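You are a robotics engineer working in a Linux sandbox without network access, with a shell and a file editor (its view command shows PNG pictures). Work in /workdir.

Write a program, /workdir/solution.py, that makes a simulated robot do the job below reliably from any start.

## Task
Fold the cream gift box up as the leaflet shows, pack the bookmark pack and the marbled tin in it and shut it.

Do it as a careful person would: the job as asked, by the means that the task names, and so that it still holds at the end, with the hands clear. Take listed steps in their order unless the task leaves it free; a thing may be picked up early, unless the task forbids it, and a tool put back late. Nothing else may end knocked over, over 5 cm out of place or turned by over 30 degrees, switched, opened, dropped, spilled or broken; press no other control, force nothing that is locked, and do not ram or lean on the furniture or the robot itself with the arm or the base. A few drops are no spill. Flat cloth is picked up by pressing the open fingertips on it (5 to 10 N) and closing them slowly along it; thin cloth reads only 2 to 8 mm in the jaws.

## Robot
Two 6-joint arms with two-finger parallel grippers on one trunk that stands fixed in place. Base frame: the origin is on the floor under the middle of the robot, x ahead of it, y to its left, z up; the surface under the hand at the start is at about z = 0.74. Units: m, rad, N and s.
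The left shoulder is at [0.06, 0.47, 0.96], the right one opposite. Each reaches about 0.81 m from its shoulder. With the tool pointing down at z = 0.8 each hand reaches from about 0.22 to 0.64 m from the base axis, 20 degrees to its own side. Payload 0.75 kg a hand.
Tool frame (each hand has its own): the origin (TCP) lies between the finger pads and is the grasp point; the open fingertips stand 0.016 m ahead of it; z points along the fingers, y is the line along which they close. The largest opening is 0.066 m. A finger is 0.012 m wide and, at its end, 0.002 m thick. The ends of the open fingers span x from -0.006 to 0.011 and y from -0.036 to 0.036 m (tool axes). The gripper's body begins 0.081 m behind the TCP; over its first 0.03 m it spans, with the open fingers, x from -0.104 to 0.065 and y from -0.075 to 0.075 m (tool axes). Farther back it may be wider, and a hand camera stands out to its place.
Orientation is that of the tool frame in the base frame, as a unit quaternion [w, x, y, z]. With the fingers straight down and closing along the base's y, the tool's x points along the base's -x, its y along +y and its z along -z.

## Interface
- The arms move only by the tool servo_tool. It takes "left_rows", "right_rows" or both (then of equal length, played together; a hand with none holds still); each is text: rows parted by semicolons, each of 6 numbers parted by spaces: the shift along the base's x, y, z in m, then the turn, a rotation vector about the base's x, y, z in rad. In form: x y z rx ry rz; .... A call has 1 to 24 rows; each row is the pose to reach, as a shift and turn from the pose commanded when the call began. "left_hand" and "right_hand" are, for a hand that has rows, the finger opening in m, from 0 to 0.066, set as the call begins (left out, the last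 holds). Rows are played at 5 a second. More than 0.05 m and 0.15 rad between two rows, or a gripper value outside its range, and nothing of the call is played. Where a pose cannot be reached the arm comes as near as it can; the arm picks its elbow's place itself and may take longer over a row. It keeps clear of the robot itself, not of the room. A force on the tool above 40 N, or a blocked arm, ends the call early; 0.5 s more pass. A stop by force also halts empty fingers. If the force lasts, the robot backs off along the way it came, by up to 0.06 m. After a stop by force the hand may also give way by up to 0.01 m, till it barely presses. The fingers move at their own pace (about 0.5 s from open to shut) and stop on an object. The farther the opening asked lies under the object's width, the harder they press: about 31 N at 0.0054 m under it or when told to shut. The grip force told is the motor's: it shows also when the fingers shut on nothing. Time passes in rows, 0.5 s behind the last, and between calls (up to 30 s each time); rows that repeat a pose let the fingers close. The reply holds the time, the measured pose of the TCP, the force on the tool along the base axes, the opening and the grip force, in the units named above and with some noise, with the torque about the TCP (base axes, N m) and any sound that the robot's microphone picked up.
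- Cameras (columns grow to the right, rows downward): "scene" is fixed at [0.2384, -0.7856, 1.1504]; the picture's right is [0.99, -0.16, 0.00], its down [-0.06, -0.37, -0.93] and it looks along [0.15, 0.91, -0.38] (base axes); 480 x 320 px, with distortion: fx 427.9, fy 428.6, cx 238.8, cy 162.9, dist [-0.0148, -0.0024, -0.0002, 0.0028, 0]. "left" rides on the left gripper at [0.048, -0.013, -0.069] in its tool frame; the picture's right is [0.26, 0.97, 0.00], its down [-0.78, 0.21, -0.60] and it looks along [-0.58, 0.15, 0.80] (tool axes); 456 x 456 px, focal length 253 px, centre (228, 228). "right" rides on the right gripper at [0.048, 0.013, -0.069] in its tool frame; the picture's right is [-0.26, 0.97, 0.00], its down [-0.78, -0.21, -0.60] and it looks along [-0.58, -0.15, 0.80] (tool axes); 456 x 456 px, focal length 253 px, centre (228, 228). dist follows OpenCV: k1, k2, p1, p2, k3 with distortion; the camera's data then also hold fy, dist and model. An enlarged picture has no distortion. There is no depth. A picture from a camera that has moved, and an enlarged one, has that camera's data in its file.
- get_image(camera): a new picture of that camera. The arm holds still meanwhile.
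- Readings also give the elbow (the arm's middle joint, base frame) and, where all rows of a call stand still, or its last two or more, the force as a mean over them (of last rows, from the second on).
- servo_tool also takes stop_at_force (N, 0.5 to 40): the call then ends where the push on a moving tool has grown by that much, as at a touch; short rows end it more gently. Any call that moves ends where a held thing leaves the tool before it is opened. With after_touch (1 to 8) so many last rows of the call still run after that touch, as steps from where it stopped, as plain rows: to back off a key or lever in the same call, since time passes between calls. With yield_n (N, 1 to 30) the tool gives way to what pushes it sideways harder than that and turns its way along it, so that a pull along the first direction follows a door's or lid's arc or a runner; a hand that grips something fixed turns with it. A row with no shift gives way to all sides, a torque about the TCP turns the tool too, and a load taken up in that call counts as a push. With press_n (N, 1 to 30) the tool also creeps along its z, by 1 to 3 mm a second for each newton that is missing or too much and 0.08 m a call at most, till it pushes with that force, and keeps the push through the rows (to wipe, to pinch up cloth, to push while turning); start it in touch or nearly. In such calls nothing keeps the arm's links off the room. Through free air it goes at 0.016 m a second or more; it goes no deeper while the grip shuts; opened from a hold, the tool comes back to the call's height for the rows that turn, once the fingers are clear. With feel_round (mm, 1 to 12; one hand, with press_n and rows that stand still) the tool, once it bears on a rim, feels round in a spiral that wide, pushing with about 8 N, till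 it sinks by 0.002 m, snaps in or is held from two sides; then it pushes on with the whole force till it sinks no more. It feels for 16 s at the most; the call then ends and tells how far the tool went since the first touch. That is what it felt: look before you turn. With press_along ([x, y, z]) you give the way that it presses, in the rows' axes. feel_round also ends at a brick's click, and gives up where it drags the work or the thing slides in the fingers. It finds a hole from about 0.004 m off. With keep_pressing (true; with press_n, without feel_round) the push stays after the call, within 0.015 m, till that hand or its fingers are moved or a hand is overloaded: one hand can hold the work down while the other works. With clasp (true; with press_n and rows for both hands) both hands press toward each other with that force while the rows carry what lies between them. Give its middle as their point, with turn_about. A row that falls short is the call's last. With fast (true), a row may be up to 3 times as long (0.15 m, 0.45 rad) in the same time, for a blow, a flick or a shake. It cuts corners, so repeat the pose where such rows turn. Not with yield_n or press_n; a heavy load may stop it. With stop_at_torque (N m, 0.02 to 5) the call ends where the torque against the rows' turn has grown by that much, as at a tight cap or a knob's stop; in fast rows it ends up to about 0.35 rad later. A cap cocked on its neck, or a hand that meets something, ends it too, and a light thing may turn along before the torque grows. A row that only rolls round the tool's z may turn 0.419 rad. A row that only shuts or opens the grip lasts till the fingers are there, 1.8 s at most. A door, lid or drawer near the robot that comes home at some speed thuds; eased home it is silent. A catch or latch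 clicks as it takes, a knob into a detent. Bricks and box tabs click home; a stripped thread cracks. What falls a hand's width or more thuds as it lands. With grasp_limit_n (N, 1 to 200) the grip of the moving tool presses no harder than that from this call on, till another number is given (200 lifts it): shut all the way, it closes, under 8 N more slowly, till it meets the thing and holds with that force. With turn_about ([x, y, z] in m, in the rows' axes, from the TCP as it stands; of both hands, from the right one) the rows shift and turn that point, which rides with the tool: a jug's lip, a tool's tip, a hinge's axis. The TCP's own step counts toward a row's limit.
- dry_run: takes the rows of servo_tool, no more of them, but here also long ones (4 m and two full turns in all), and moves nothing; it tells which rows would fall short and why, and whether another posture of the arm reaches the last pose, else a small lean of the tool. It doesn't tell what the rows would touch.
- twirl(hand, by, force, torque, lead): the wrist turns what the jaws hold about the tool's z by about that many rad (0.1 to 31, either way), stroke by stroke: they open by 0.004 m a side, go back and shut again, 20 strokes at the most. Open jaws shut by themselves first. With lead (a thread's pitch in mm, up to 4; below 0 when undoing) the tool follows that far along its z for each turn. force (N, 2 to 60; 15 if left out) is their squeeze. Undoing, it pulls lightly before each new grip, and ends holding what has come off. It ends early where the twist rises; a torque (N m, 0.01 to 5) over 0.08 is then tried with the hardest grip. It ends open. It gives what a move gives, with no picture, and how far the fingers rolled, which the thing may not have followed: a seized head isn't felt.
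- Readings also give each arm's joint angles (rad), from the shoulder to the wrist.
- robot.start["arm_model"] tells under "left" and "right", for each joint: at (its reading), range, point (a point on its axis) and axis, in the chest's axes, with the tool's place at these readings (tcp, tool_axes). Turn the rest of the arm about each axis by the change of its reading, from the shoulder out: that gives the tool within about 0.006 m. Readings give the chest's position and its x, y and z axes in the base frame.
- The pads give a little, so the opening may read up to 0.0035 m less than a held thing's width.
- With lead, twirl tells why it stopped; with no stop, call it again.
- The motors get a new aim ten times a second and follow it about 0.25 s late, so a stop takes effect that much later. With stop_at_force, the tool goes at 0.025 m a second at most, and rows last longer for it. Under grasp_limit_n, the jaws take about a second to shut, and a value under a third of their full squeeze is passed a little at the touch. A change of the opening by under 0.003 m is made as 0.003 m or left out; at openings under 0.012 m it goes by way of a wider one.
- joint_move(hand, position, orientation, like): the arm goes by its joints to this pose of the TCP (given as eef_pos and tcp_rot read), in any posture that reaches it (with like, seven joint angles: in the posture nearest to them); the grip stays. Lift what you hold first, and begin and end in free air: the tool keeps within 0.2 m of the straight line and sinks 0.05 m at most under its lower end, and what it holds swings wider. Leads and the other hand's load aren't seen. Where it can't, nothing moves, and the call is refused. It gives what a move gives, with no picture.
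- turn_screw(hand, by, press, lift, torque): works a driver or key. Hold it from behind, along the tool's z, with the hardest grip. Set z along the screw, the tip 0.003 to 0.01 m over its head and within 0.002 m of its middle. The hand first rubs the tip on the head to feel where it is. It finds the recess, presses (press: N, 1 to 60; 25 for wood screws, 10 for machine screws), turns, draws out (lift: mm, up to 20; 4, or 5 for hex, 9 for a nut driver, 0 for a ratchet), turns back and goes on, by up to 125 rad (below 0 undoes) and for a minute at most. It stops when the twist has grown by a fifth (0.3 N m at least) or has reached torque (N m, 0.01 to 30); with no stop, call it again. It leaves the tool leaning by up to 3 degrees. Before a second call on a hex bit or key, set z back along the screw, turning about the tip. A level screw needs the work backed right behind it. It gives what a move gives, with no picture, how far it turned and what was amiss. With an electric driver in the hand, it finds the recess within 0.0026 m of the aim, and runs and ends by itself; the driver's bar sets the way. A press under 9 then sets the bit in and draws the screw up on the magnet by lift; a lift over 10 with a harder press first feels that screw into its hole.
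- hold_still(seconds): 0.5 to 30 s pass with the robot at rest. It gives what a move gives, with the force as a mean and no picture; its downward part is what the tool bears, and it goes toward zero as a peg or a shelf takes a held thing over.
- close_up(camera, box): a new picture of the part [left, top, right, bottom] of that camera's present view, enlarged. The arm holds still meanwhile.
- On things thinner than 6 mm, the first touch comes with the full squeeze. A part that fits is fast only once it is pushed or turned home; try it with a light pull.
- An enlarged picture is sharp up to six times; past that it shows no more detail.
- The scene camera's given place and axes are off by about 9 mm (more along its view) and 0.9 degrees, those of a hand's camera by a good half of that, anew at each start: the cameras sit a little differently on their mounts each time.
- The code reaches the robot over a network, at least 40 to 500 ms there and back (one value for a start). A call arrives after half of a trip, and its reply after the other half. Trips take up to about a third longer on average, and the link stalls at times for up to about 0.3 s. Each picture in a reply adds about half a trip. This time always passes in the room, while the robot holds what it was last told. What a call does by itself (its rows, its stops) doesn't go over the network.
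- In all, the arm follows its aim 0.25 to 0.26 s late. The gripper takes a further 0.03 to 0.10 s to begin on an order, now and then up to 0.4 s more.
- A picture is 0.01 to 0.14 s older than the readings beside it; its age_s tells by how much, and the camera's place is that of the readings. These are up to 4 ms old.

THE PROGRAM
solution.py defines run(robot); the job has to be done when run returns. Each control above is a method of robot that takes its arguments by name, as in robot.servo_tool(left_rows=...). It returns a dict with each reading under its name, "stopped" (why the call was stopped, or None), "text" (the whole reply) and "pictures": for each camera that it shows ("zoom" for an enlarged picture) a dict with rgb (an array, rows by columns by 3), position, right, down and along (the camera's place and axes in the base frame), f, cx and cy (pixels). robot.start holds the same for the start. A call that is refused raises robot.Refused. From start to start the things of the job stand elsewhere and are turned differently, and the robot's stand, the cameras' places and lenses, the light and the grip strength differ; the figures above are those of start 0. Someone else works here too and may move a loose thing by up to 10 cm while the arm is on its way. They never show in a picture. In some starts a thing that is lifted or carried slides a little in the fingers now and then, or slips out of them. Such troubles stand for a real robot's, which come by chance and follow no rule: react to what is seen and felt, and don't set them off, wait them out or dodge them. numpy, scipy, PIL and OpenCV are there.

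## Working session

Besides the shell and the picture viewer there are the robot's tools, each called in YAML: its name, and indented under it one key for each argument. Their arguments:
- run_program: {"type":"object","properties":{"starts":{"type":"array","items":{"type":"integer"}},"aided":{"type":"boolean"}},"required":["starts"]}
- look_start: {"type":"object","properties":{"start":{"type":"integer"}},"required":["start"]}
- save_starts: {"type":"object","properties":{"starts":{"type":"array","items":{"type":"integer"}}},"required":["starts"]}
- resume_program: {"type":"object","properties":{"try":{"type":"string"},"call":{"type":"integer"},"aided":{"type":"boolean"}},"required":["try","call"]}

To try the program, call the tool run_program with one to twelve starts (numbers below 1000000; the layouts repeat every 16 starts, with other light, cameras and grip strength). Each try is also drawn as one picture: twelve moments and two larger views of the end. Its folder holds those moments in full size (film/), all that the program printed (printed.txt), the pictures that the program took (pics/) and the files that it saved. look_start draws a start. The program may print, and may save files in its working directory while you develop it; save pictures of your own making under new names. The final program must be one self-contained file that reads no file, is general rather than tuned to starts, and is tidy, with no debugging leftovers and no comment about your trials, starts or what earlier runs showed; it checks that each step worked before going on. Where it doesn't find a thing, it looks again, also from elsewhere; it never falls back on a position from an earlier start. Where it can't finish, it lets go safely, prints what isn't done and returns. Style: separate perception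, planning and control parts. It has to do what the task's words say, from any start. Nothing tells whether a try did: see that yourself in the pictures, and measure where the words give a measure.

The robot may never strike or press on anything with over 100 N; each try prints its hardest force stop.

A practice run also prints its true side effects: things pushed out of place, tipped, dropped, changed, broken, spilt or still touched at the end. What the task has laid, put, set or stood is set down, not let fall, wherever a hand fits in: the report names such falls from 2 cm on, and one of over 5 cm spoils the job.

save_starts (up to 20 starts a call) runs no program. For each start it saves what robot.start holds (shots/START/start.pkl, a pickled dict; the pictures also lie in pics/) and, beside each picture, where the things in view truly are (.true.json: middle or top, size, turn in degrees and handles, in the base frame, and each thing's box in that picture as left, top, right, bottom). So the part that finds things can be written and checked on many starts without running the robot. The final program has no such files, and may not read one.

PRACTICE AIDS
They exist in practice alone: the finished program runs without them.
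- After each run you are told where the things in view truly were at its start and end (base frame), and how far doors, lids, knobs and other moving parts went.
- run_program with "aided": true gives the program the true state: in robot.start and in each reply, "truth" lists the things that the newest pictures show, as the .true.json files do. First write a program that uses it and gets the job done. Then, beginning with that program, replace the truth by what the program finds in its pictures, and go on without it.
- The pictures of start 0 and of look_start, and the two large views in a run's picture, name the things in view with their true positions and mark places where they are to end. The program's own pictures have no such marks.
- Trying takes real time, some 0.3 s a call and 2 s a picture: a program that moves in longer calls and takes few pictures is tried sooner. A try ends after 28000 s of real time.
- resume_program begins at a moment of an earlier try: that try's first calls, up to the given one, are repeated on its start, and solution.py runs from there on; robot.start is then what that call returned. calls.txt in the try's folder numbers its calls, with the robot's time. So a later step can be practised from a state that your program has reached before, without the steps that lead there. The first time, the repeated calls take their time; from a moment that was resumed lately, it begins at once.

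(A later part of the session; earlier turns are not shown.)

```bash
cd /workdir; cat src/e_control.py src/f_watch.py src/g_skills.py
```

```text
# ======================================================================================
# Control
# ======================================================================================

STIFFNESS = np.array([70., 290., 250., 35., 130., 8.])  # of the joints, in N m / rad
ROWS_PER_CALL = 24
FULL_SQUEEZE = 200


def jacobian(hand, joints):
    """How the TCP shifts (in m) and turns with each joint."""
    tcp, _, axes, pivots = arm_frames(hand, joints)
    return np.vstack([np.cross(axes, tcp - pivots).T / 1000, axes.T])


def gravity_torques(hand, joints):
    tcp, turn, axes, pivots = arm_frames(hand, joints)
    centres = np.array([pivots[1:3].mean(0), pivots[2:4].mean(0), tcp - turn @ [10, 0, 115]])
    weights = np.array([7.8, 6.9, 7.4]) * (np.arange(6)[:, None] <= [1, 2, 5])
    return np.einsum('jk,jkn,jn->j', weights, np.cross(centres - pivots[:, None], -UP) / 1000, axes)


def steps_between(first, second, step, turn_step):
    turn = np.linalg.norm(rotvec(second.turn @ first.turn.T)) / DEG
    return int(np.ceil(max(np.linalg.norm(second.tcp - first.tcp) / step, turn / turn_step, 1)))


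def subdivided(starts, ends, step, turn_step):
    """Equally many aims for each hand, from after its start up to its end."""
    count = max(steps_between(starts[hand], ends[hand], step, turn_step) for hand in ends)
    return [{hand: starts[hand].toward(ends[hand], k / count) for hand in ends} for k in range(1, count + 1)]


def swing(hand, start, end, pace):
    """Aims along which all joints turn evenly, by up to `pace` each time, and so stay in their
    ranges. None of them is lower than the straight line."""
    ends = [joints_for(hand, goal.tcp, goal.turn) for goal in (start, end)]
    count = 2 + int(max(np.linalg.norm(end.tip - start.tip) / 200, abs(ends[1] - ends[0]).max(),
                        1.5 * np.linalg.norm(end.turn[:, 2] - start.turn[:, 2])) / pace)
    aims = [aim_of_tool(*tool_pose(hand, joints)) for joints in np.linspace(*ends, count)]
    heights = np.linspace(start.tip[2], end.tip[2], count)
    return [goal.raised(max(0, height - goal.tip[2])) for goal, height in zip(aims, heights)][1:-1] + [end]


class Arm:
    """An arm with soft joints. They stay behind their command by an offset, by sag, by friction
    and by the load; the arm learns the first three as it moves, and commands that much ahead."""

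    def __init__(self, hand, start):
        self.hand = hand
        self.read(start)
        self.eye = HandEye(hand, *tool_pose(hand, self.joints), stated_camera(start['pictures'][hand]))
        self.lag = np.r_[np.zeros(6), 0, -1.5, -3, -10, -20, -2, 2.5, 16, 8, 6, 6, 4] / 1000
        self.covariance = np.diag(np.r_[np.zeros(6), .01, 1.5, 3, 10, 15, 3, 1, 4, 3, 3, 3, 3] / 1000) ** 2
        self.signs, self.trim = np.zeros(6), np.zeros(3)
        self.anchor()

    def read(self, reply):
        turn = Rotation.from_quat(np.roll(reply[self.hand + '_tcp_rot'], -1)).as_matrix()
        self.joints = joints_for(self.hand, 1000 * np.array(reply[self.hand + '_eef_pos']), turn)
        self.opening = 1000 * reply[self.hand + '_width']
        self.is_flipped = reply[self.hand + '_joint angles'][5] < 0

    @property
    def pose(self):
        return aim_of_tool(*self.eye.tool(self.joints)).shifted(self.eye.bias)

    def balls(self):
        """Centres and radii of balls that fill the hand and the arm."""
        tcp, turn, _, pivots = arm_frames(self.hand, self.joints + self.eye.offsets(self.joints))
        links = np.vstack([np.linspace(pivots[3], pivots[2], 8), np.linspace(pivots[2], pivots[1], 8)])
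        return np.vstack([HAND_BALLS[:, :3] @ turn.T + tcp, links]), np.r_[HAND_BALLS[:, 3], np.full(16, 40)]

    def anchor(self):
        """Follows the robot where it drops its command for the measured pose."""
        self.due, self.run, self.goal = self.joints, np.zeros(6), self.pose
        self.command = self._command(self.joints, np.zeros(6), 0)
        self.covariance[:6, :6] += np.diag([.003] * 3 + [.006] * 3) ** 2

    def command_for(self, goal):
        true = joints_for(self.hand, goal.tcp + self.trim - self.eye.bias, goal.turn)
        due = true - self.eye.offsets(true)
        change, self.due = due - self.due, due
        self.run = np.where(change * self.run >= 0, self.run + change, change)
        turned = abs(self.run) > .0015
        turned[1:3] &= goal.force[2] > -3
        self.signs = np.where(turned, np.sign(self.run), self.signs)
        load = jacobian(self.hand, due).T @ np.r_[goal.force, goal.torque] / STIFFNESS
        return self._command(due, self.signs, load)

    def learn(self, before):
        """Learns from the joints that came, slowly and freely, from `before` to where they are."""
        behind = joints_for(self.hand, self.command.tcp, self.command.turn) - self.joints
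        moved = (abs(self.run) > .012) & ((self.joints - before) * self.signs > .008)
        noises = np.array([1.5, 2, 3, 4, 4, 4]) / 1000
        for terms, lag, noise in zip(self._lag_terms(self.joints, self.signs)[moved], behind[moved], noises[moved]):
            gain = self.covariance @ terms / (terms @ self.covariance @ terms + noise ** 2)
            self.lag += gain * (lag - terms @ self.lag)
            self.covariance -= np.outer(gain, terms @ self.covariance)

    def _command(self, joints, signs, load):
        tcp, turn = tool_pose(self.hand, joints + self._lag_terms(joints, signs)[:, 6:] @ self.lag[6:] + load)
        return aim_of_tool(tcp + 1000 * self.lag[:3], turn @ rotation(self.lag[3:6]))

    def _lag_terms(self, joints, signs):
        forward = jacobian(self.hand, joints)
        inverse = forward.T @ np.linalg.inv(forward @ forward.T + 1e-6 * np.eye(6))
        return np.c_[inverse[:, :3], inverse[:, 3:] @ tool_pose(self.hand, joints)[1],
                     np.diag(gravity_torques(self.hand, joints)), np.diag(signs)]


class Motion:
    """Moves the two arms."""

    def __init__(self, robot):
        self.robot, self.clicks = robot, 0
        self.arms = {hand: Arm(hand, robot.start) for hand in HANDS}

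    def call(self, control, **arguments):
        try:
            reply = getattr(self.robot, control)(**arguments)
        except self.robot.Refused as refusal:
            raise Trouble('the robot refused: %s' % refusal)
        if 'left_eef_pos' in reply:
            for arm in self.arms.values():
                arm.read(reply)
        self.clicks += ''.join(re.findall('heard: (.*)', reply['text'])).count('click')
        return reply

    def move(self, paths, openings=None, step=35., turn_step=8.4, hold=0, squeeze=None, lead=None,
             fast=False, carrying=False):
        """Takes hands through their lists of aims, and stays at the last for `hold` rows.
        With `lead`, that part of what a fingertip then misses is added to its next aims."""
        steps, last = [], {hand: self.arms[hand].goal for hand in paths}
        for k in range(max(map(len, paths.values()))):
            following = {hand: path[min(k, len(path) - 1)] for hand, path in paths.items()}
            steps += subdivided(last, following, step, turn_step)
            last = following
        settings = {hand + '_hand': float(np.clip(opening, 0, WIDE)) / 1000
                    for hand, opening in (openings or {}).items() if opening is not None}
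        settings.update({'grasp_limit_n': squeeze} if squeeze else {}, **{'fast': True} if fast else {})
        for hand in paths:
            self.arms[hand].trim *= lead is not None
        steps += [last] * hold
        while steps:
            steps = self._play(steps, settings, carrying)
        for hand in paths:
            arm = self.arms[hand]
            arm.trim = np.clip(arm.trim + (lead or 0) * (last[hand].tip - arm.pose.tip), -12, 12)

    def _play(self, steps, settings, carrying):
        """Plays steps till they end or the robot drops its command, and returns those left over."""
        arms = [self.arms[hand] for hand in steps[0]]
        limits = (148, 25.2) if settings.get('fast') else (49, 8.5)
        rows, owners, last = [], [], {arm.hand: arm.command for arm in arms}
        for k, goals in enumerate(steps):
            commands = {arm.hand: arm.command_for(goals[arm.hand]) for arm in arms}
            rows += subdivided(last, commands, *limits)
            owners += [k] * (len(rows) - len(owners))
            last = commands
        for arm in arms:
            arm.goal = steps[-1][arm.hand]
        for first in range(0, len(rows), ROWS_PER_CALL):
            chunk = rows[first:first + ROWS_PER_CALL]
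            texts = {arm.hand + '_rows': ';'.join(self._row(arm.command, row[arm.hand]) for row in chunk) for arm in arms}
            reply = self.call('servo_tool', **texts, **settings)
            for arm in arms:
                arm.command = chunk[-1][arm.hand]
            if reply['stopped']:
                pressing_hands = {hand: arm.goal for hand, arm in self.arms.items() if arm.goal.force.any()}
                for arm in self.arms.values():
                    arm.anchor()
                if carrying or 'left the tool' not in reply['stopped']:
                    raise Trouble(reply['stopped'])
                row = first + int(re.search(r'row (\d+)|$', reply['stopped']).group(1) or len(chunk)) - 1
                return [{**pressing_hands, **goals} for goals in steps[owners[min(row, len(rows) - 1)]:]]
            short = [arm for arm in arms if arm.hand + ' hand out of reach' in reply['text']]
            for arm in short:
                arm.anchor()
            done = owners[first + len(chunk) - 1]
            if any(arm.is_flipped or np.linalg.norm(arm.goal.tip - steps[done][arm.hand].tip) > 25 for arm in short):
                raise Trouble('an arm does not reach its aim')
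            if short:
                return steps[done + 1:]
        return []

    @staticmethod
    def _row(origin, command):
        numbers = np.r_[(command.tcp - origin.tcp) / 1000, rotvec(command.turn @ origin.turn.T)]
        return ' '.join('%.5f' % number for number in numbers)

    def travel(self, hand, goal, floor, opening, signs=None):
        """Brings a free hand to its aim, keeping above `floor` on the way. It arrives slowly:
        from above, or with the joints turning as `signs` says."""
        arm, end = self.arms[hand], goal.raised(22)
        if signs is not None:
            end = aim_of_tool(*tool_pose(hand, joints_for(hand, goal.tcp, goal.turn) - .035 * signs))
        start, over = (pose.raised(max(0, floor - pose.tip[2])) for pose in (arm.goal, end))
        path = [start] + swing(hand, start, over, .3)
        if end.tip[2] < floor:
            path += [over, end]
        self.move({hand: path}, {hand: opening}, step=75, turn_step=25, squeeze=FULL_SQUEEZE, fast=True)
        before = arm.joints
        self.move({hand: [goal]}, step=8, turn_step=1.5)
        if np.allclose(arm.goal.tip, goal.tip):
            arm.learn(before)

    def rise(self, hand, height):
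        """Takes the load off a hand and lifts it straight up, to `height` above the table."""
        goal = self.arms[hand].goal
        self.move({hand: [goal.raised(6), goal.raised(max(12, TABLE + height - goal.tip[2]))]})

    def back_out(self, hand, floor):
        """Opens a hand, wherever it is, and draws it back along its fingers."""
        goal = self.arms[hand].goal.raised(2)
        if goal.tip[2] < floor:
            self.move({hand: [goal]})
            self.move({hand: [goal, goal, goal.shifted(-45 * goal.turn[:, 2])]}, {hand: WIDE}, step=15, squeeze=FULL_SQUEEZE)
            self.rise(hand, floor - TABLE)

    def unflip(self, hand):
        """Brings a raised arm whose wrist has turned over back to its posture at the start."""
        arm, start = self.arms[hand], self.robot.start
        if arm.is_flipped:
            self.call('joint_move', hand=hand, position=start[hand + '_eef_pos'], orientation=start[hand + '_tcp_rot'],
                      like=start[hand + '_joint angles'])
            arm.anchor()
# ======================================================================================
# Keeping track of the things
# ======================================================================================

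Shot = namedtuple('Shot', 'hand picture joints opening other_arm')
OTHER_HAND = {'left': 'right', 'right': 'left'}

# How far off, and by how much turned, a thing is searched for.
NEAR, MOVED, LOST = (15, 6), (130, 45), (200, 180)
# How far the spot of a thing may be off.
AT_REST, TOUCHED = np.array([3., 3., 1.]), np.array([8., 8., 3.])


class Watch:
    """Takes pictures, and keeps track of where the things are and how far the box is folded."""

    def __init__(self, motion):
        self.motion, self.arms = motion, motion.arms
        self.box, self.items = make_box(), [make_pack(), make_tin()]
        self.known, self.ground = [self.box], None
        self.calibration = Calibration({hand: arm.eye for hand, arm in self.arms.items()})
        pictures = motion.robot.start['pictures']
        self.survey = [self._shot(hand, pictures[hand]) for hand in HANDS]

    def _shot(self, hand, picture):
        arm = self.arms[hand]
        return Shot(hand, picture, arm.eye.joints_of(stated_camera(picture)), arm.opening,
                    self.arms[OTHER_HAND[hand]].balls())

    def shoot(self, hand):
        return self._shot(hand, self.motion.call('get_image', camera=hand)['pictures'][hand])

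    def view(self, shot):
        eye = self.arms[shot.hand].eye
        view = View(shot.picture, eye.camera(shot.joints))
        view.hide_fingers(*eye.tool(shot.joints), shot.opening)
        view.hide_balls(*shot.other_arm)
        return view

    def others(self, thing):
        return [other for other in self.known if other is not thing]

    def search_blank(self):
        """Finds the blank roughly, anywhere in the scene or the latest pictures of the survey."""
        picture = self.motion.call('get_image', camera='scene')['pictures']['scene']
        views = [View(picture, stated_camera(picture))] + [self.view(shot) for shot in self.survey[-4:]]
        for arm in self.arms.values():
            views[0].hide_balls(*arm.balls())
        self.box.values[:3] = search_spot(self.box, np.r_[440, 100, 0, self.box.values[3:]], views, 270, 180, 18)

    def sight_blank(self, shot):
        """Learns from a picture of the flat blank where the hand truly is. Tells whether it showed."""
        eye = self.arms[shot.hand].eye
        self.survey.append(shot)
        eye.camera_place = camera_by_fingers([s.picture for s in self.survey if s.hand == shot.hand], eye.mount)
        view = self.view(shot)
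        view.camera = search_camera(self.box, view, 12 if self.calibration.count(shot.hand) < 2 else 6)
        self.box.doubts[:3] = .01
        fit = refine(self.box, self.box.values, view, UNCALIBRATED, (12, 8, 6, 4, 3, 2, 2))
        self.box.doubts[:3] = AT_REST
        if quality(fit) < .6:
            return False
        self.calibration.add(shot.hand, shot.joints, fit)
        self.box.values[:3], eye.bias = self.calibration.spots[-1], np.zeros(3)
        return True

    def search_item(self, item, shots):
        """Finds an item anywhere in some pictures. Tells whether it showed."""
        views, others = [self.view(shot) for shot in shots], self.others(item)
        item.level, item.doubts[:] = 0., 100
        item.values[:] = search_spot(item, np.array([440., -60., 0.]), views, 330, 180, 9, others)
        best = max((locate(item, view, 20, 20, others) for view in views), key=quality)
        return self._adopt(item, best)

    def map_table(self):
        self.ground = TableMap([(self.view(shot), self.known) for shot in self.survey], self.known)

    def look(self, hand, thing, searches=(NEAR,), load=None, guesses=({},)):
        """Fits a thing to a new picture, searching as widely as need be. Tells whether it showed.
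        `load` is an item in the hand. Each of the `guesses` gives angles that creases may have."""
        shot = self.shoot(hand)
        view = self.view(shot)
        if load:
            pose = self.arms[hand].pose
            ends = np.outer(np.linspace(-.5, .5, 5), (load.length - load.width) * pose.turn[:, 0])
            view.hide_balls(pose.tcp + ends, np.full(5, .75 * load.width))
        for span, turn_span in searches:
            fits = [locate(thing.supposing(guess, (span, turn_span) != NEAR), view, span,
                           turn_span * (1 if thing.creases else 3), self.others(thing)) for guess in guesses]
            fit = max(fits, key=quality)
            if self._adopt(thing, fit):
                self.arms[hand].eye.settle(shot.joints, fit.camera)
                return True
        return False

    def _adopt(self, thing, fit):
        if quality(fit) < thing.least_quality:
            return False
        thing.values = fit.values
        thing.doubts = np.maximum(fit.doubts, np.r_[AT_REST, np.where(fit.values[3:] > 3, 2, .5)])
        if thing not in self.known:
            self.known.append(thing)
        return True


# ======================================================================================
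# Skills
# ======================================================================================

# Which way each joint turns as a hand arrives at its viewpoints, so that its friction shows.
ARRIVALS = np.array([(1, 1, 1, 1, 1, 1), (-1, -1, -1, -1, -1, -1), (1, -1, 1, -1, 1, -1), (-1, 1, -1, 1, -1, 1)])
HOVER = 70.


class Worker:
    """Gets the hands about, looks at things, and slides them over the table."""

    def __init__(self, robot):
        self.motion = Motion(robot)
        self.watch = Watch(self.motion)
        self.arms, self.box = self.motion.arms, self.watch.box

    @property
    def floor(self):
        """The height above which a hand is clear of all the things."""
        return TABLE + max(self.box.corners()[:, 2].max() + 22, 60)

    def travel(self, hand, goal, opening=WIDE):
        self.motion.travel(hand, goal, self.floor, opening)

    def trace(self, hand, aims, opening=None, thing=None, **settings):
        """Moves a hand through aims that are given in the frame of the box, or of `thing`."""
        thing = thing or self.box
        thing.doubts[:3] = np.maximum(thing.doubts[:3], TOUCHED)
        self.motion.move({hand: [goal.at(thing.spot) for goal in aims]}, {hand: opening}, **settings)

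    def park(self, hand):
        if np.linalg.norm(self.arms[hand].goal.tip - parked(hand).tip) > 5:
            self.travel(hand, parked(hand))

    def viewpoints(self, hand, target, distances, count, near=None):
        return viewpoints(hand, target, distances, count, self.floor, self.watch.ground,
                          self.arms[OTHER_HAND[hand]].balls(), near)

    def calibrate(self, hand, count):
        """Looks at the flat blank from several sides. Tells how many of the pictures showed it."""
        self.park(OTHER_HAND[hand])
        sightings = 0
        goals = self.viewpoints(hand, to_world(self.box.spot, BLANK_MIDDLE)[0], (340, 260, 480), count)
        for goal, signs in zip(goals, itertools.cycle(ARRIVALS)):
            self.motion.travel(hand, goal, self.floor + 50, WIDE, signs)
            sightings += self.watch.sight_blank(self.watch.shoot(hand))
        return sightings

    def scan(self, hand, places=((300, 220), (520, 220))):
        """Pictures of places on the table, to a hand's own side."""
        side, shots = np.sign(SHOULDER[hand][1]), []
        self.park(OTHER_HAND[hand])
        for x, y in places:
            goal, = self.viewpoints(hand, np.array([x, side * y, TABLE]), (380, 450), 1)
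            self.travel(hand, goal)
            shots.append(self.watch.shoot(hand))
        return shots

    def inspect(self, hand, thing, target=(0, 0, 0), creases=(), guesses=({},)):
        """Finds a thing from a distance, from as many viewpoints as it takes to see it and to
        make out the angles of `creases`."""
        goals = self.viewpoints(hand, to_world(thing.spot, target)[0], (280, 340, 420), 4, self.arms[hand].goal)
        for k, goal in enumerate(goals):
            self.travel(hand, goal)
            searches = (NEAR, MOVED, LOST) if k and thing.creases else (NEAR, MOVED)
            if self.watch.look(hand, thing, searches, guesses=guesses) and all(map(thing.is_sure_of, creases)):
                return
        raise Trouble('the %s cannot be made out' % thing.name)

    def approach(self, hand, hover, opening=WIDE, thing=None, creases=()):
        """Brings a hand to an aim over the box, or over `thing`, and looks how that lies."""
        thing = thing or self.box
        goal = hover.at(thing.spot)
        self.travel(hand, goal, opening)
        seen = self.watch.look(hand, thing) and all(map(thing.is_sure_of, creases))
        if not seen:
            self.inspect(hand, thing, hover.tip * [.7, .7, 0], creases)
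        if np.linalg.norm(hover.at(thing.spot).tip - goal.tip) > 25:
            raise Trouble('the %s has moved' % thing.name)
        if not seen:
            self.travel(hand, hover.at(thing.spot), opening)

    def hold_down(self, hold, force=12.):
        self.travel(hold.hand, pressing(hold).raised(12).at(self.box.spot), hold.opening)
        self.press_on(hold, force)

    def press_on(self, hold, force=12.):
        self.trace(hold.hand, [pressing(hold).raised(5), pressing(hold), pressing(hold, force / 2), pressing(hold, force)])

    def let_go(self, hand):
        self.motion.rise(hand, self.floor - TABLE)

    def slide(self, thing, next_stroke, has_arrived):
        """Presses on a thing and slides it, stroke by stroke."""
        for _ in range(9):
            if has_arrived():
                return
            holds, spots = next_stroke()
            if not len(spots):
                raise Trouble('no hand can slide the %s' % thing.name)
            first = holds[0]
            self.park(OTHER_HAND[first.hand])
            self.approach(first.hand, pressing(first).raised(HOVER), thing=thing)
            for hold in holds[1:]:
                self.travel(hold.hand, pressing(hold).raised(HOVER).at(thing.spot))
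            self._stroke(thing, holds, spots)
            if not self.watch.look(first.hand, thing):
                self.park(OTHER_HAND[first.hand])
                self.inspect(first.hand, thing)
            for hold in holds[1:]:
                self.park(hold.hand)
        raise Trouble('the %s does not slide' % thing.name)

    def bring(self, name):
        """Slides the box to where the next piece of work can be done. Tells whether it had to."""
        box, ground = self.box, self.watch.ground
        stations = list(STATIONS.values())[list(STATIONS).index(name):]
        if stations[0].suits(box, ground):
            return False
        goal = best_spot(stations[:5], box, ground)
        at_goal = lambda: np.linalg.norm(goal[:2] - box.spot[:2]) < 8 and abs(wrapped(goal[2] - box.spot[2])) <= SLIGHT_TURN
        if at_goal():
            return False
        self.slide(box, lambda: box_stroke(box, goal, ground, self.watch.others(box)),
                   lambda: at_goal() or stations[0].suits(box, ground, 6))
        return True

    def _stroke(self, thing, holds, spots, force=5.):
        paths = lambda stages: {hold.hand: [pressing(hold, press).shifted(height * UP).at(spot) for spot, height, press in stages]
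                                for hold in holds}
        self.motion.move(paths([(thing.spot, 7, 0), (thing.spot, 0, 0), (thing.spot, 0, force)]),
                         {hold.hand: hold.opening for hold in holds}, step=25)
        thing.doubts[:3] = TOUCHED
        self.motion.move(paths([(spot, 0, force) for spot in spots]), step=22, turn_step=4, lead=.8)
        self.motion.move(paths([(spots[-1], 0, force)]), hold=1, lead=0)
        thing.values[:3] = spots[-1]
        self.motion.move(paths([(spots[-1], 0, 0), (spots[-1], 12, 0)]))
        self.motion.move(paths([(spots[-1], HOVER + 30, 0)]), {hold.hand: WIDE for hold in holds})
```

```bash
cd /workdir; cat dev/h1.py dev/conf.py tools/res.sh tools/lg.sh tools/build.sh; sed -n 1,196p src/b_shapes.py
```

```text
# ---------------- dev harness
import pickle,os,time,traceback,json
exec(open('/workdir/dev/conf.py').read())
NAMES={'front':'front wall','rim':'wall top','inner':'inner wall','back':'back wall','lid':'lid','flap':'lid flap'}
for _a,_b in (('near','left'),('far','right')):
    NAMES.update({_a+' side':_b+' side',_a+' front ear':_b+' front ear',_a+' back ear':_b+' back ear',_a+' wing':_b+' lid wing'})
SHORT={k:''.join(w[0] for w in k.split()) if ' ' in k else k[:2] for k in NAMES}
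class H: pass
H.truth={}; H.nr=0; H.calls=0; H.time=0; H.looks=0; H.fresh=set()
def log(*a):
    with open('log.txt','a') as f: print(*a,file=f)
def say(*a): print(*a); log(*a)
def note(r):
    if r.get('truth'): H.fresh=set()
    for t in r.get('truth',[]):
        n=t['name'].replace('cream gift box','').strip() or 'box'; H.truth[n]=t; H.fresh.add(n)
    H.time=r.get('time',H.time)
def true_angles(): return {k:H.truth[n]['now'] for k,n in NAMES.items() if n in H.truth}
def true_spot():
    T=H.truth; loc={'left side':(-91.5,0),'right side':(91.5,0),'front wall':(0,-66.6),'back wall':(0,66.6)}
    ns=[n for n in loc if n in H.fresh]
    if len(ns)<2: return np.full(3,np.nan)
    A=np.array([loc[n] for n in ns]); B=1000*np.array([T[n]['pivot'][:2] for n in ns]); a=A-A.mean(0);bb=B-B.mean(0)
    y=np.arctan2((a[:,0]*bb[:,1]-a[:,1]*bb[:,0]).sum(),(a*bb).sum()); return np.r_[B.mean(0)-about(2,y)[:2,:2]@A.mean(0),y/DEG]
def angles_text(): return ' '.join('%s=%.0f'%(SHORT[k],v) for k,v in true_angles().items() if abs(v)>1.5 and NAMES[k] in H.fresh)
class Pk(pickle.Pickler):
    def persistent_id(s,o):
        if o is H.robot: return 'robot'
        if isinstance(o,type) and globals().get(o.__name__) is o: return o.__name__
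class Un(pickle.Unpickler):
    def persistent_load(s,n): return H.robot if n=='robot' else globals()[n]
def dump(o,p):
    with open(p,'wb') as f: Pk(f).dump(o)
_call=Motion.call
def call(self,c,**k):
    H.calls+=1; r=_call(self,c,**k); note(r)
    if c=='servo_tool':
        hs=[h for h in HANDS if h+'_rows' in k]; sp=H.job.box.spot; A=frame_of(sp)[0]
        extra=[l for l in r['text'].split('\n') if 'heard' in l or 'out of reach' in l]
        log('  %d t%.0f'%(H.calls,H.time),*['%s n%d at %s miss %s w%.1f F%s'%(h[0].upper(),k[h+'_rows'].count(';')+1,to_local(sp,self.arms[h].pose.tip),(self.arms[h].pose.tip-self.arms[h].goal.tip)@A,self.arms[h].opening,np.round(np.array(r[h+'_ft_force'])@A)) for h in hs],'|',angles_text(),*extra)
        if r['stopped']: say('STOP',H.calls,r['stopped'][11:80])
        elif any('reach' in l for l in extra): H.nr+=1; (say if H.nr<3 else log)('REACH',H.calls,extra[-1][:5],extra[-1][62:130])
    return r
Motion.call=call
_shoot=Watch.shoot
def shoot(self,hand): H.shot=_shoot(self,hand); return H.shot
Watch.shoot=shoot
_adopt=Watch._adopt
def adopt(self,thing,fit): H.fits.append(fit); return _adopt(self,thing,fit)
Watch._adopt=adopt; H.fits=[]
_look=Watch.look
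def look(self,hand,thing,searches=(NEAR,),load=None,guesses=({},)):
    prior=(thing.values.copy(),thing.doubts.copy()); H.fits=[]; eye=pickle.loads(pickle.dumps((self.arms[hand].eye.errors,self.arms[hand].eye.bias)))
    t0=time.process_time(); ok=_look(self,hand,thing,searches,load,guesses); H.looks+=1; f=H.fits[-1]; v=self.view(H.shot)
    dump(dict(rgb=H.shot.picture['rgb'],camera=v.camera,hidden=v.hidden,name=thing.name,prior=prior,fit=f,ok=ok,searches=searches,guesses=guesses,level=thing.level,others=[(o.name,o.values.copy(),o.level) for o in self.others(thing)],truth=true_angles(),fresh=[k for k in NAMES if NAMES[k] in H.fresh],spot=true_spot()),'look%03d.pkl'%H.calls)
    s='LOOK %d %s %s ok=%d q=%.2f n=%d tries=%d cpu%.1f spot %s d%s bias %s'%(H.calls,hand[0],thing.name,ok,quality(f),len(f.seen),len(H.fits),time.process_time()-t0,f.values[:3],f.values[:3]-prior[0][:3],self.arms[hand].eye.bias)
    bad=not ok
    if thing.creases:
        e=f.values[:3]-true_spot(); e[2]=wrapped(e[2]); s+=' err %s'%e
        for k,a in true_angles().items():
            i=thing.index[k]
            if NAMES[k] in H.fresh and (abs(a)>1.5 or abs(f.values[i])>1.5):
                s+=' %s=%.0f/%.0f~%.0f'%(SHORT[k],f.values[i],a,f.doubts[i]); bad|=abs(f.values[i]-a)>max(7,3*f.doubts[i]) and k not in('rim','inner')
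            if CHEAT and NAMES[k] in H.fresh: thing.expect(k,a,2 if a>3 else .5)
    else:
        t=H.truth.get(thing.name) or H.truth.get('marbled tin'); s+=' true %s %.0f'%(1000*np.array(t['centre']),t['yaw']) if t else ''
    (say if bad and LOUD else log)(s); return ok
Watch.look=look
_sight=Watch.sight_blank
def sight(self,shot):
    ok=_sight(self,shot); log('SIGHT',H.calls,shot.hand[0],ok,self.box.spot,true_spot()); return ok
Watch.sight_blank=sight
def run(robot):
    np.set_printoptions(precision=1,suppress=True,linewidth=250); H.robot=robot; first=0
    if RESUME:
        first=int(str(RESUME[1]).strip('f'))
        with open('/workdir/runs/%s/ck%02d%s.pkl'%(RESUME[0],first,'f'*('f' in str(RESUME[1]))),'rb') as f: job,H.calls,H.truth=Un(f).load()
        exec(globals().get('PATCH',''))
    else: note(robot.start); job=Job(robot)
    H.job=job; steps=job.steps()
    try:
        for k,(name,step) in enumerate(steps):
            if k<first or k>=UNTIL: continue
            dump((job,H.calls,H.truth),'ck%02d.pkl'%k); log('== STEP',k,name,'call',H.calls); c0=H.calls
            ok=job.take(step,TRIES)
            if not ok: job.take(job.recover); dump((job,H.calls,H.truth),'ck%02df.pkl'%k); log('== STEP',str(k)+'f','failed call',H.calls); raise Trouble('')
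            say('%d %s @%d-%d t%.0f'%(k,name.split()[-1],c0,H.calls,H.time),job.box.spot,angles_text())
        dump((job,H.calls,H.truth),'ck%02d.pkl'%min(UNTIL,len(steps)))
        if UNTIL>=len(steps): job.recover()
    except Trouble as e: say('FAILED',k,name,'@',H.calls,e,angles_text())
    except Exception: say(traceback.format_exc()[-900:])
RESUME=None; UNTIL=12; TRIES=1; CHEAT=True; LOUD=False
#!/bin/bash
# res.sh run step [UNTIL] [TRIES] [CHEAT] -> writes conf, prints call number
n=$(grep "== STEP $2 " /workdir/runs/$1/log.txt | tail -1 | awk '{print $NF}')
echo "RESUME=('$1','$2'); UNTIL=${3:-12}; TRIES=${4:-1}; CHEAT=${5:-True}; LOUD=False" > /workdir/dev/conf.py; echo "try $1 call $n"
#!/bin/bash
# lg.sh run from to [width]
awk -v a=$2 -v b=$3 '{n=($1=="LOOK"||$1=="STOP"||$1=="REACH"||$1=="SIGHT")?$2:$1; if(n+0>=a&&n+0<=b&&$1!="REACH")print}' /workdir/runs/$1/log.txt | sed 's/  */ /g; s/\[ /[/g; s/ \]/]/g; s/^ //; s/ at / /g; s/ miss / m/g; s/hand out of reach, approached as far as the arm can/OOR/' | cut -c1-${4:-150}
#!/bin/bash
# usage: tools/build.sh [dev files...]  (none = final program)
cd /workdir; cat src/[a-z]_*.py "$@" > solution.py; python3 -m py_compile solution.py
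# ======================================================================================
# Shapes of the things
# ======================================================================================

CARD = 2.8  # thickness
HALF_WIDTH, HALF_DEPTH, WALL = 91.5, 66.6, 47.1
RIM, INNER, LID, FLAP = 6.7, 44., 122.9, 39.2
EAR_CREASE, WING_CREASE = 63.2, 87.
BLANK_MIDDLE = np.array([0., 55., 0.])

# Usual colours of the surfaces. Card turns from SHADED to LIT as it faces up.
COLOURS = {'table': (84, 100, 95), 'card': (205, 192, 178), 'shaded': (125, 98, 70),
           'cut': (70, 55, 40), 'print': (105, 120, 185), 'red': (190, 75, 75),
           'band': (195, 165, 130), 'green': (90, 150, 80)}


def colour_code(rgb):
    """Brightness and two hues, such that light and colour cast only add a constant."""
    red, green, blue = np.moveaxis(np.log(np.asarray(rgb, np.float32) + 12), -1, 0)
    return np.stack([red, 3 * (red - green), 1.5 * (blue - green)], -1)


class Slab:
    """A convex outline with a thickness: one rigid piece of a thing."""

    def __init__(self, part, outline, low=0., high=CARD, looks=('card', 'card', 'cut'), creases=()):
        corners = np.array(outline, float)
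        self.part = part
        sides = np.roll(corners, -1, 0) - corners
        normals = unit(sides[:, ::-1] * [1, -1])
        normals *= np.sign(np.sum(normals * (corners - corners.mean(0)), 1))[:, None]
        self.normals = np.vstack([UP, -UP, np.c_[normals, np.zeros(len(corners))]])
        self.levels = np.r_[high, -low, np.sum(normals * corners, 1)]
        faces = list(looks[:2]) + ['card' if k in creases else looks[2] for k in range(len(corners))]
        self.codes = colour_code([COLOURS[face] for face in faces])
        self.is_card = np.array([face == 'card' for face in faces])
        self.corners = np.c_[corners, np.full(len(corners), high)]
        points, tangents = [], []
        for corner, side in zip(corners, sides):
            count = int(round(np.linalg.norm(side) / 7))
            for k, z in itertools.product(range(count), (low, high) if high - low > 1 else (high,)):
                points.append([*(corner + side * (k + .5) / count), z])
                tangents.append([*unit(side), 0])
        self.points, self.tangents = np.array(points), np.array(tangents)

    def first_hit(self, eye, rays):
        """For rays in the slab's own frame: how far off it is met (or inf), and on which face."""
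        slope = rays @ self.normals.T + 1e-9
        reach = (self.levels - self.normals @ eye) / slope
        entries = np.where(slope < 0, reach, -np.inf)
        entry, leaving = entries.max(1), np.where(slope >= 0, reach, np.inf).min(1)
        return np.where((entry > 0) & (entry < leaving), entry, np.inf), entries.argmax(1)


def mirrored(*right_half):
    return list(right_half) + [(-x, y) for x, y in reversed(right_half)]


def band(half_width, near, far):
    return mirrored((half_width, near), (half_width, far))


Crease = namedtuple('Crease', 'parent point outward')


def box_pieces():
    """The blank's creases and slabs, as it lies flat."""
    creases = {'front': Crease('base', (0, -HALF_DEPTH), (0, -1)),
               'rim': Crease('front', (0, -113.7), (0, -1)),
               'inner': Crease('rim', (0, -120.4), (0, -1)),
               'back': Crease('base', (0, HALF_DEPTH), (0, 1)),
               'lid': Crease('back', (0, 113.6), (0, 1)),
               'flap': Crease('lid', (0, 236.5), (0, 1))}
    slabs = [Slab('base', band(HALF_WIDTH, -HALF_DEPTH, HALF_DEPTH), creases=range(4)),
             Slab('front', band(HALF_WIDTH, -65.5, -114.5), creases=(1, 3)),
             Slab('rim', band(88, -112.6, -121.5), creases=(1, 3)),
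             Slab('inner', mirrored((88, -119.6), (85, -164.3)), creases=(3,)),
             Slab('back', band(HALF_WIDTH, 65.5, 113.6), creases=(1, 3)),
             Slab('lid', band(88, 112.5, 237), looks=('card', 'print', 'card')),
             Slab('flap', mirrored((82, 235.5), (70.5, 275.7)), creases=(3,))]
    for side, sign in (('near', -1), ('far', 1)):
        flip = lambda *corners: [(sign * x, y) for x, y in corners]
        wall, wing = side + ' side', side + ' wing'
        front_ear, back_ear = side + ' front ear', side + ' back ear'
        creases.update({wall: Crease('base', (sign * HALF_WIDTH, 0), (sign, 0)),
                        front_ear: Crease(wall, (0, -EAR_CREASE), (0, -1)),
                        back_ear: Crease(wall, (0, EAR_CREASE), (0, 1)),
                        wing: Crease('lid', (sign * WING_CREASE, 185), (sign, 0))})
        slabs += [
            Slab(wall, flip((90.4, -63.2), (138.7, -63.2), (138.7, 63.2), (90.4, 63.2)), creases=(0, 2, 3)),
            Slab(front_ear, flip((94, -62), (136.4, -62), (136.4, -103), (125.5, -122.2), (94, -122.2)),
                 creases=(0,)),
            Slab(back_ear, flip((94, 62), (136.4, 62), (136.4, 98), (126, 116.7), (94, 116.7)), creases=(0,)),
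            Slab(wing, flip((87, 231), (87, 120.5), (94, 120.5), (110, 133), (126, 165), (126, 217)),
                 creases=(0,)),
            Slab('inner', flip((32, -163), (67, -163), (65, -167.4), (34, -167.4))),
            Slab('base', flip((32, -61.7), (68.5, -61.7), (68.5, -57), (32, -57)), CARD, CARD + .1,
                 ('table',) * 3)]
    return creases, slabs


class Thing:
    """Slabs joined by creases. `values` holds the spot and then each crease's angle;
    `doubts` holds how far each of them may be off. It lies `level` above the table."""

    turn_limit = 180  # beyond which a turn looks like a smaller one
    least_quality = .55  # of a fit to a picture

    def __init__(self, name, slabs, creases=()):
        self.name, self.slabs, self.creases, self.level = name, slabs, dict(creases), 0.
        self.index = {crease: 3 + k for k, crease in enumerate(self.creases)}
        self.values = np.zeros(3 + len(self.creases))
        self.doubts = np.r_[100., 100., 100., np.full(len(self.creases), .1)]

    @property
    def spot(self):
        return self.values[:3].copy()

    def __getitem__(self, crease):
        return self.values[self.index[crease]]

    def expect(self, crease, angle, doubt):
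        self.values[self.index[crease]], self.doubts[self.index[crease]] = angle, doubt

    def expect_between(self, crease, least, most):
        self.expect(crease, (least + most) / 2, (most - least) / 4)

    def unsettle(self, creases, doubt):
        for crease in creases:
            self.expect(crease, self[crease], max(doubt, self.doubts[self.index[crease]]))

    def supposing(self, angles, moved):
        """A copy whose creases stand at about the given angles, and that may have been moved."""
        other = copy.copy(self)
        other.values, other.doubts = self.values.copy(), self.doubts.copy()
        other.doubts[:3] += 100 * moved
        for crease, angle in angles.items():
            other.expect(crease, angle, 5)
        return other

    def is_sure_of(self, crease):
        return self.doubts[self.index[crease]] < 4

    def frames(self, values=None):
        """Axes and origin of each slab."""
        values = self.values if values is None else values
        axes, origin = frame_of(values[:3])
        parts = {'base': (axes, origin + self.level * UP)}
        for (name, crease), angle in zip(self.creases.items(), values[3:]):
            axes, origin = parts[crease.parent]
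            x, y = crease.outward
            turn = about(0, y * angle * DEG) if y else about(1, -x * angle * DEG)
            pivot = np.array([*crease.point, CARD / 2])
            parts[name] = axes @ turn, origin + axes @ (pivot - turn @ pivot)
        return [parts[slab.part] for slab in self.slabs]

    def corners(self):
        """The slabs' corners in the thing's own frame."""
        frames = self.frames(np.r_[0, 0, 0, self.values[3:]])
        return np.vstack([slab.corners @ axes.T + origin - TABLE * UP
                          for slab, (axes, origin) in zip(self.slabs, frames)])

    def edge_points(self, values=None):
        return np.vstack([slab.points @ axes.T + origin for slab, (axes, origin) in zip(self.slabs, self.frames(values))])

    @property
    def radius(self):
        return np.linalg.norm(self.corners(), axis=1).max()


class Item(Thing):
    """A rigid thing to pack. Its width lies along its x."""

    def __init__(self, name, width, length, height, slabs):
        super().__init__(name, slabs)
        self.width, self.length, self.height = width, length, height
        self.is_round = width == length
        self.turn_limit, self.least_quality = (0, .45) if self.is_round else (90, .55)


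def make_box():
    creases, slabs = box_pieces()
    return Thing('box', slabs, creases)


def make_pack():
    return Item('bookmark pack', 42, 100, 18,
                [Slab('base', band(21, -50, 50), 0, 18, ('red', 'shaded', 'shaded')),
                 Slab('base', band(21, -15, 15), 18, 18.1, ('band',) * 3)])


def make_tin():
    green_top = [23 * heading(angle) for angle in range(0, 360, 10)]
    return Item('tin', 51, 51, 20, [Slab('base', green_top, 19.9, 20, ('green',) * 3)])
```

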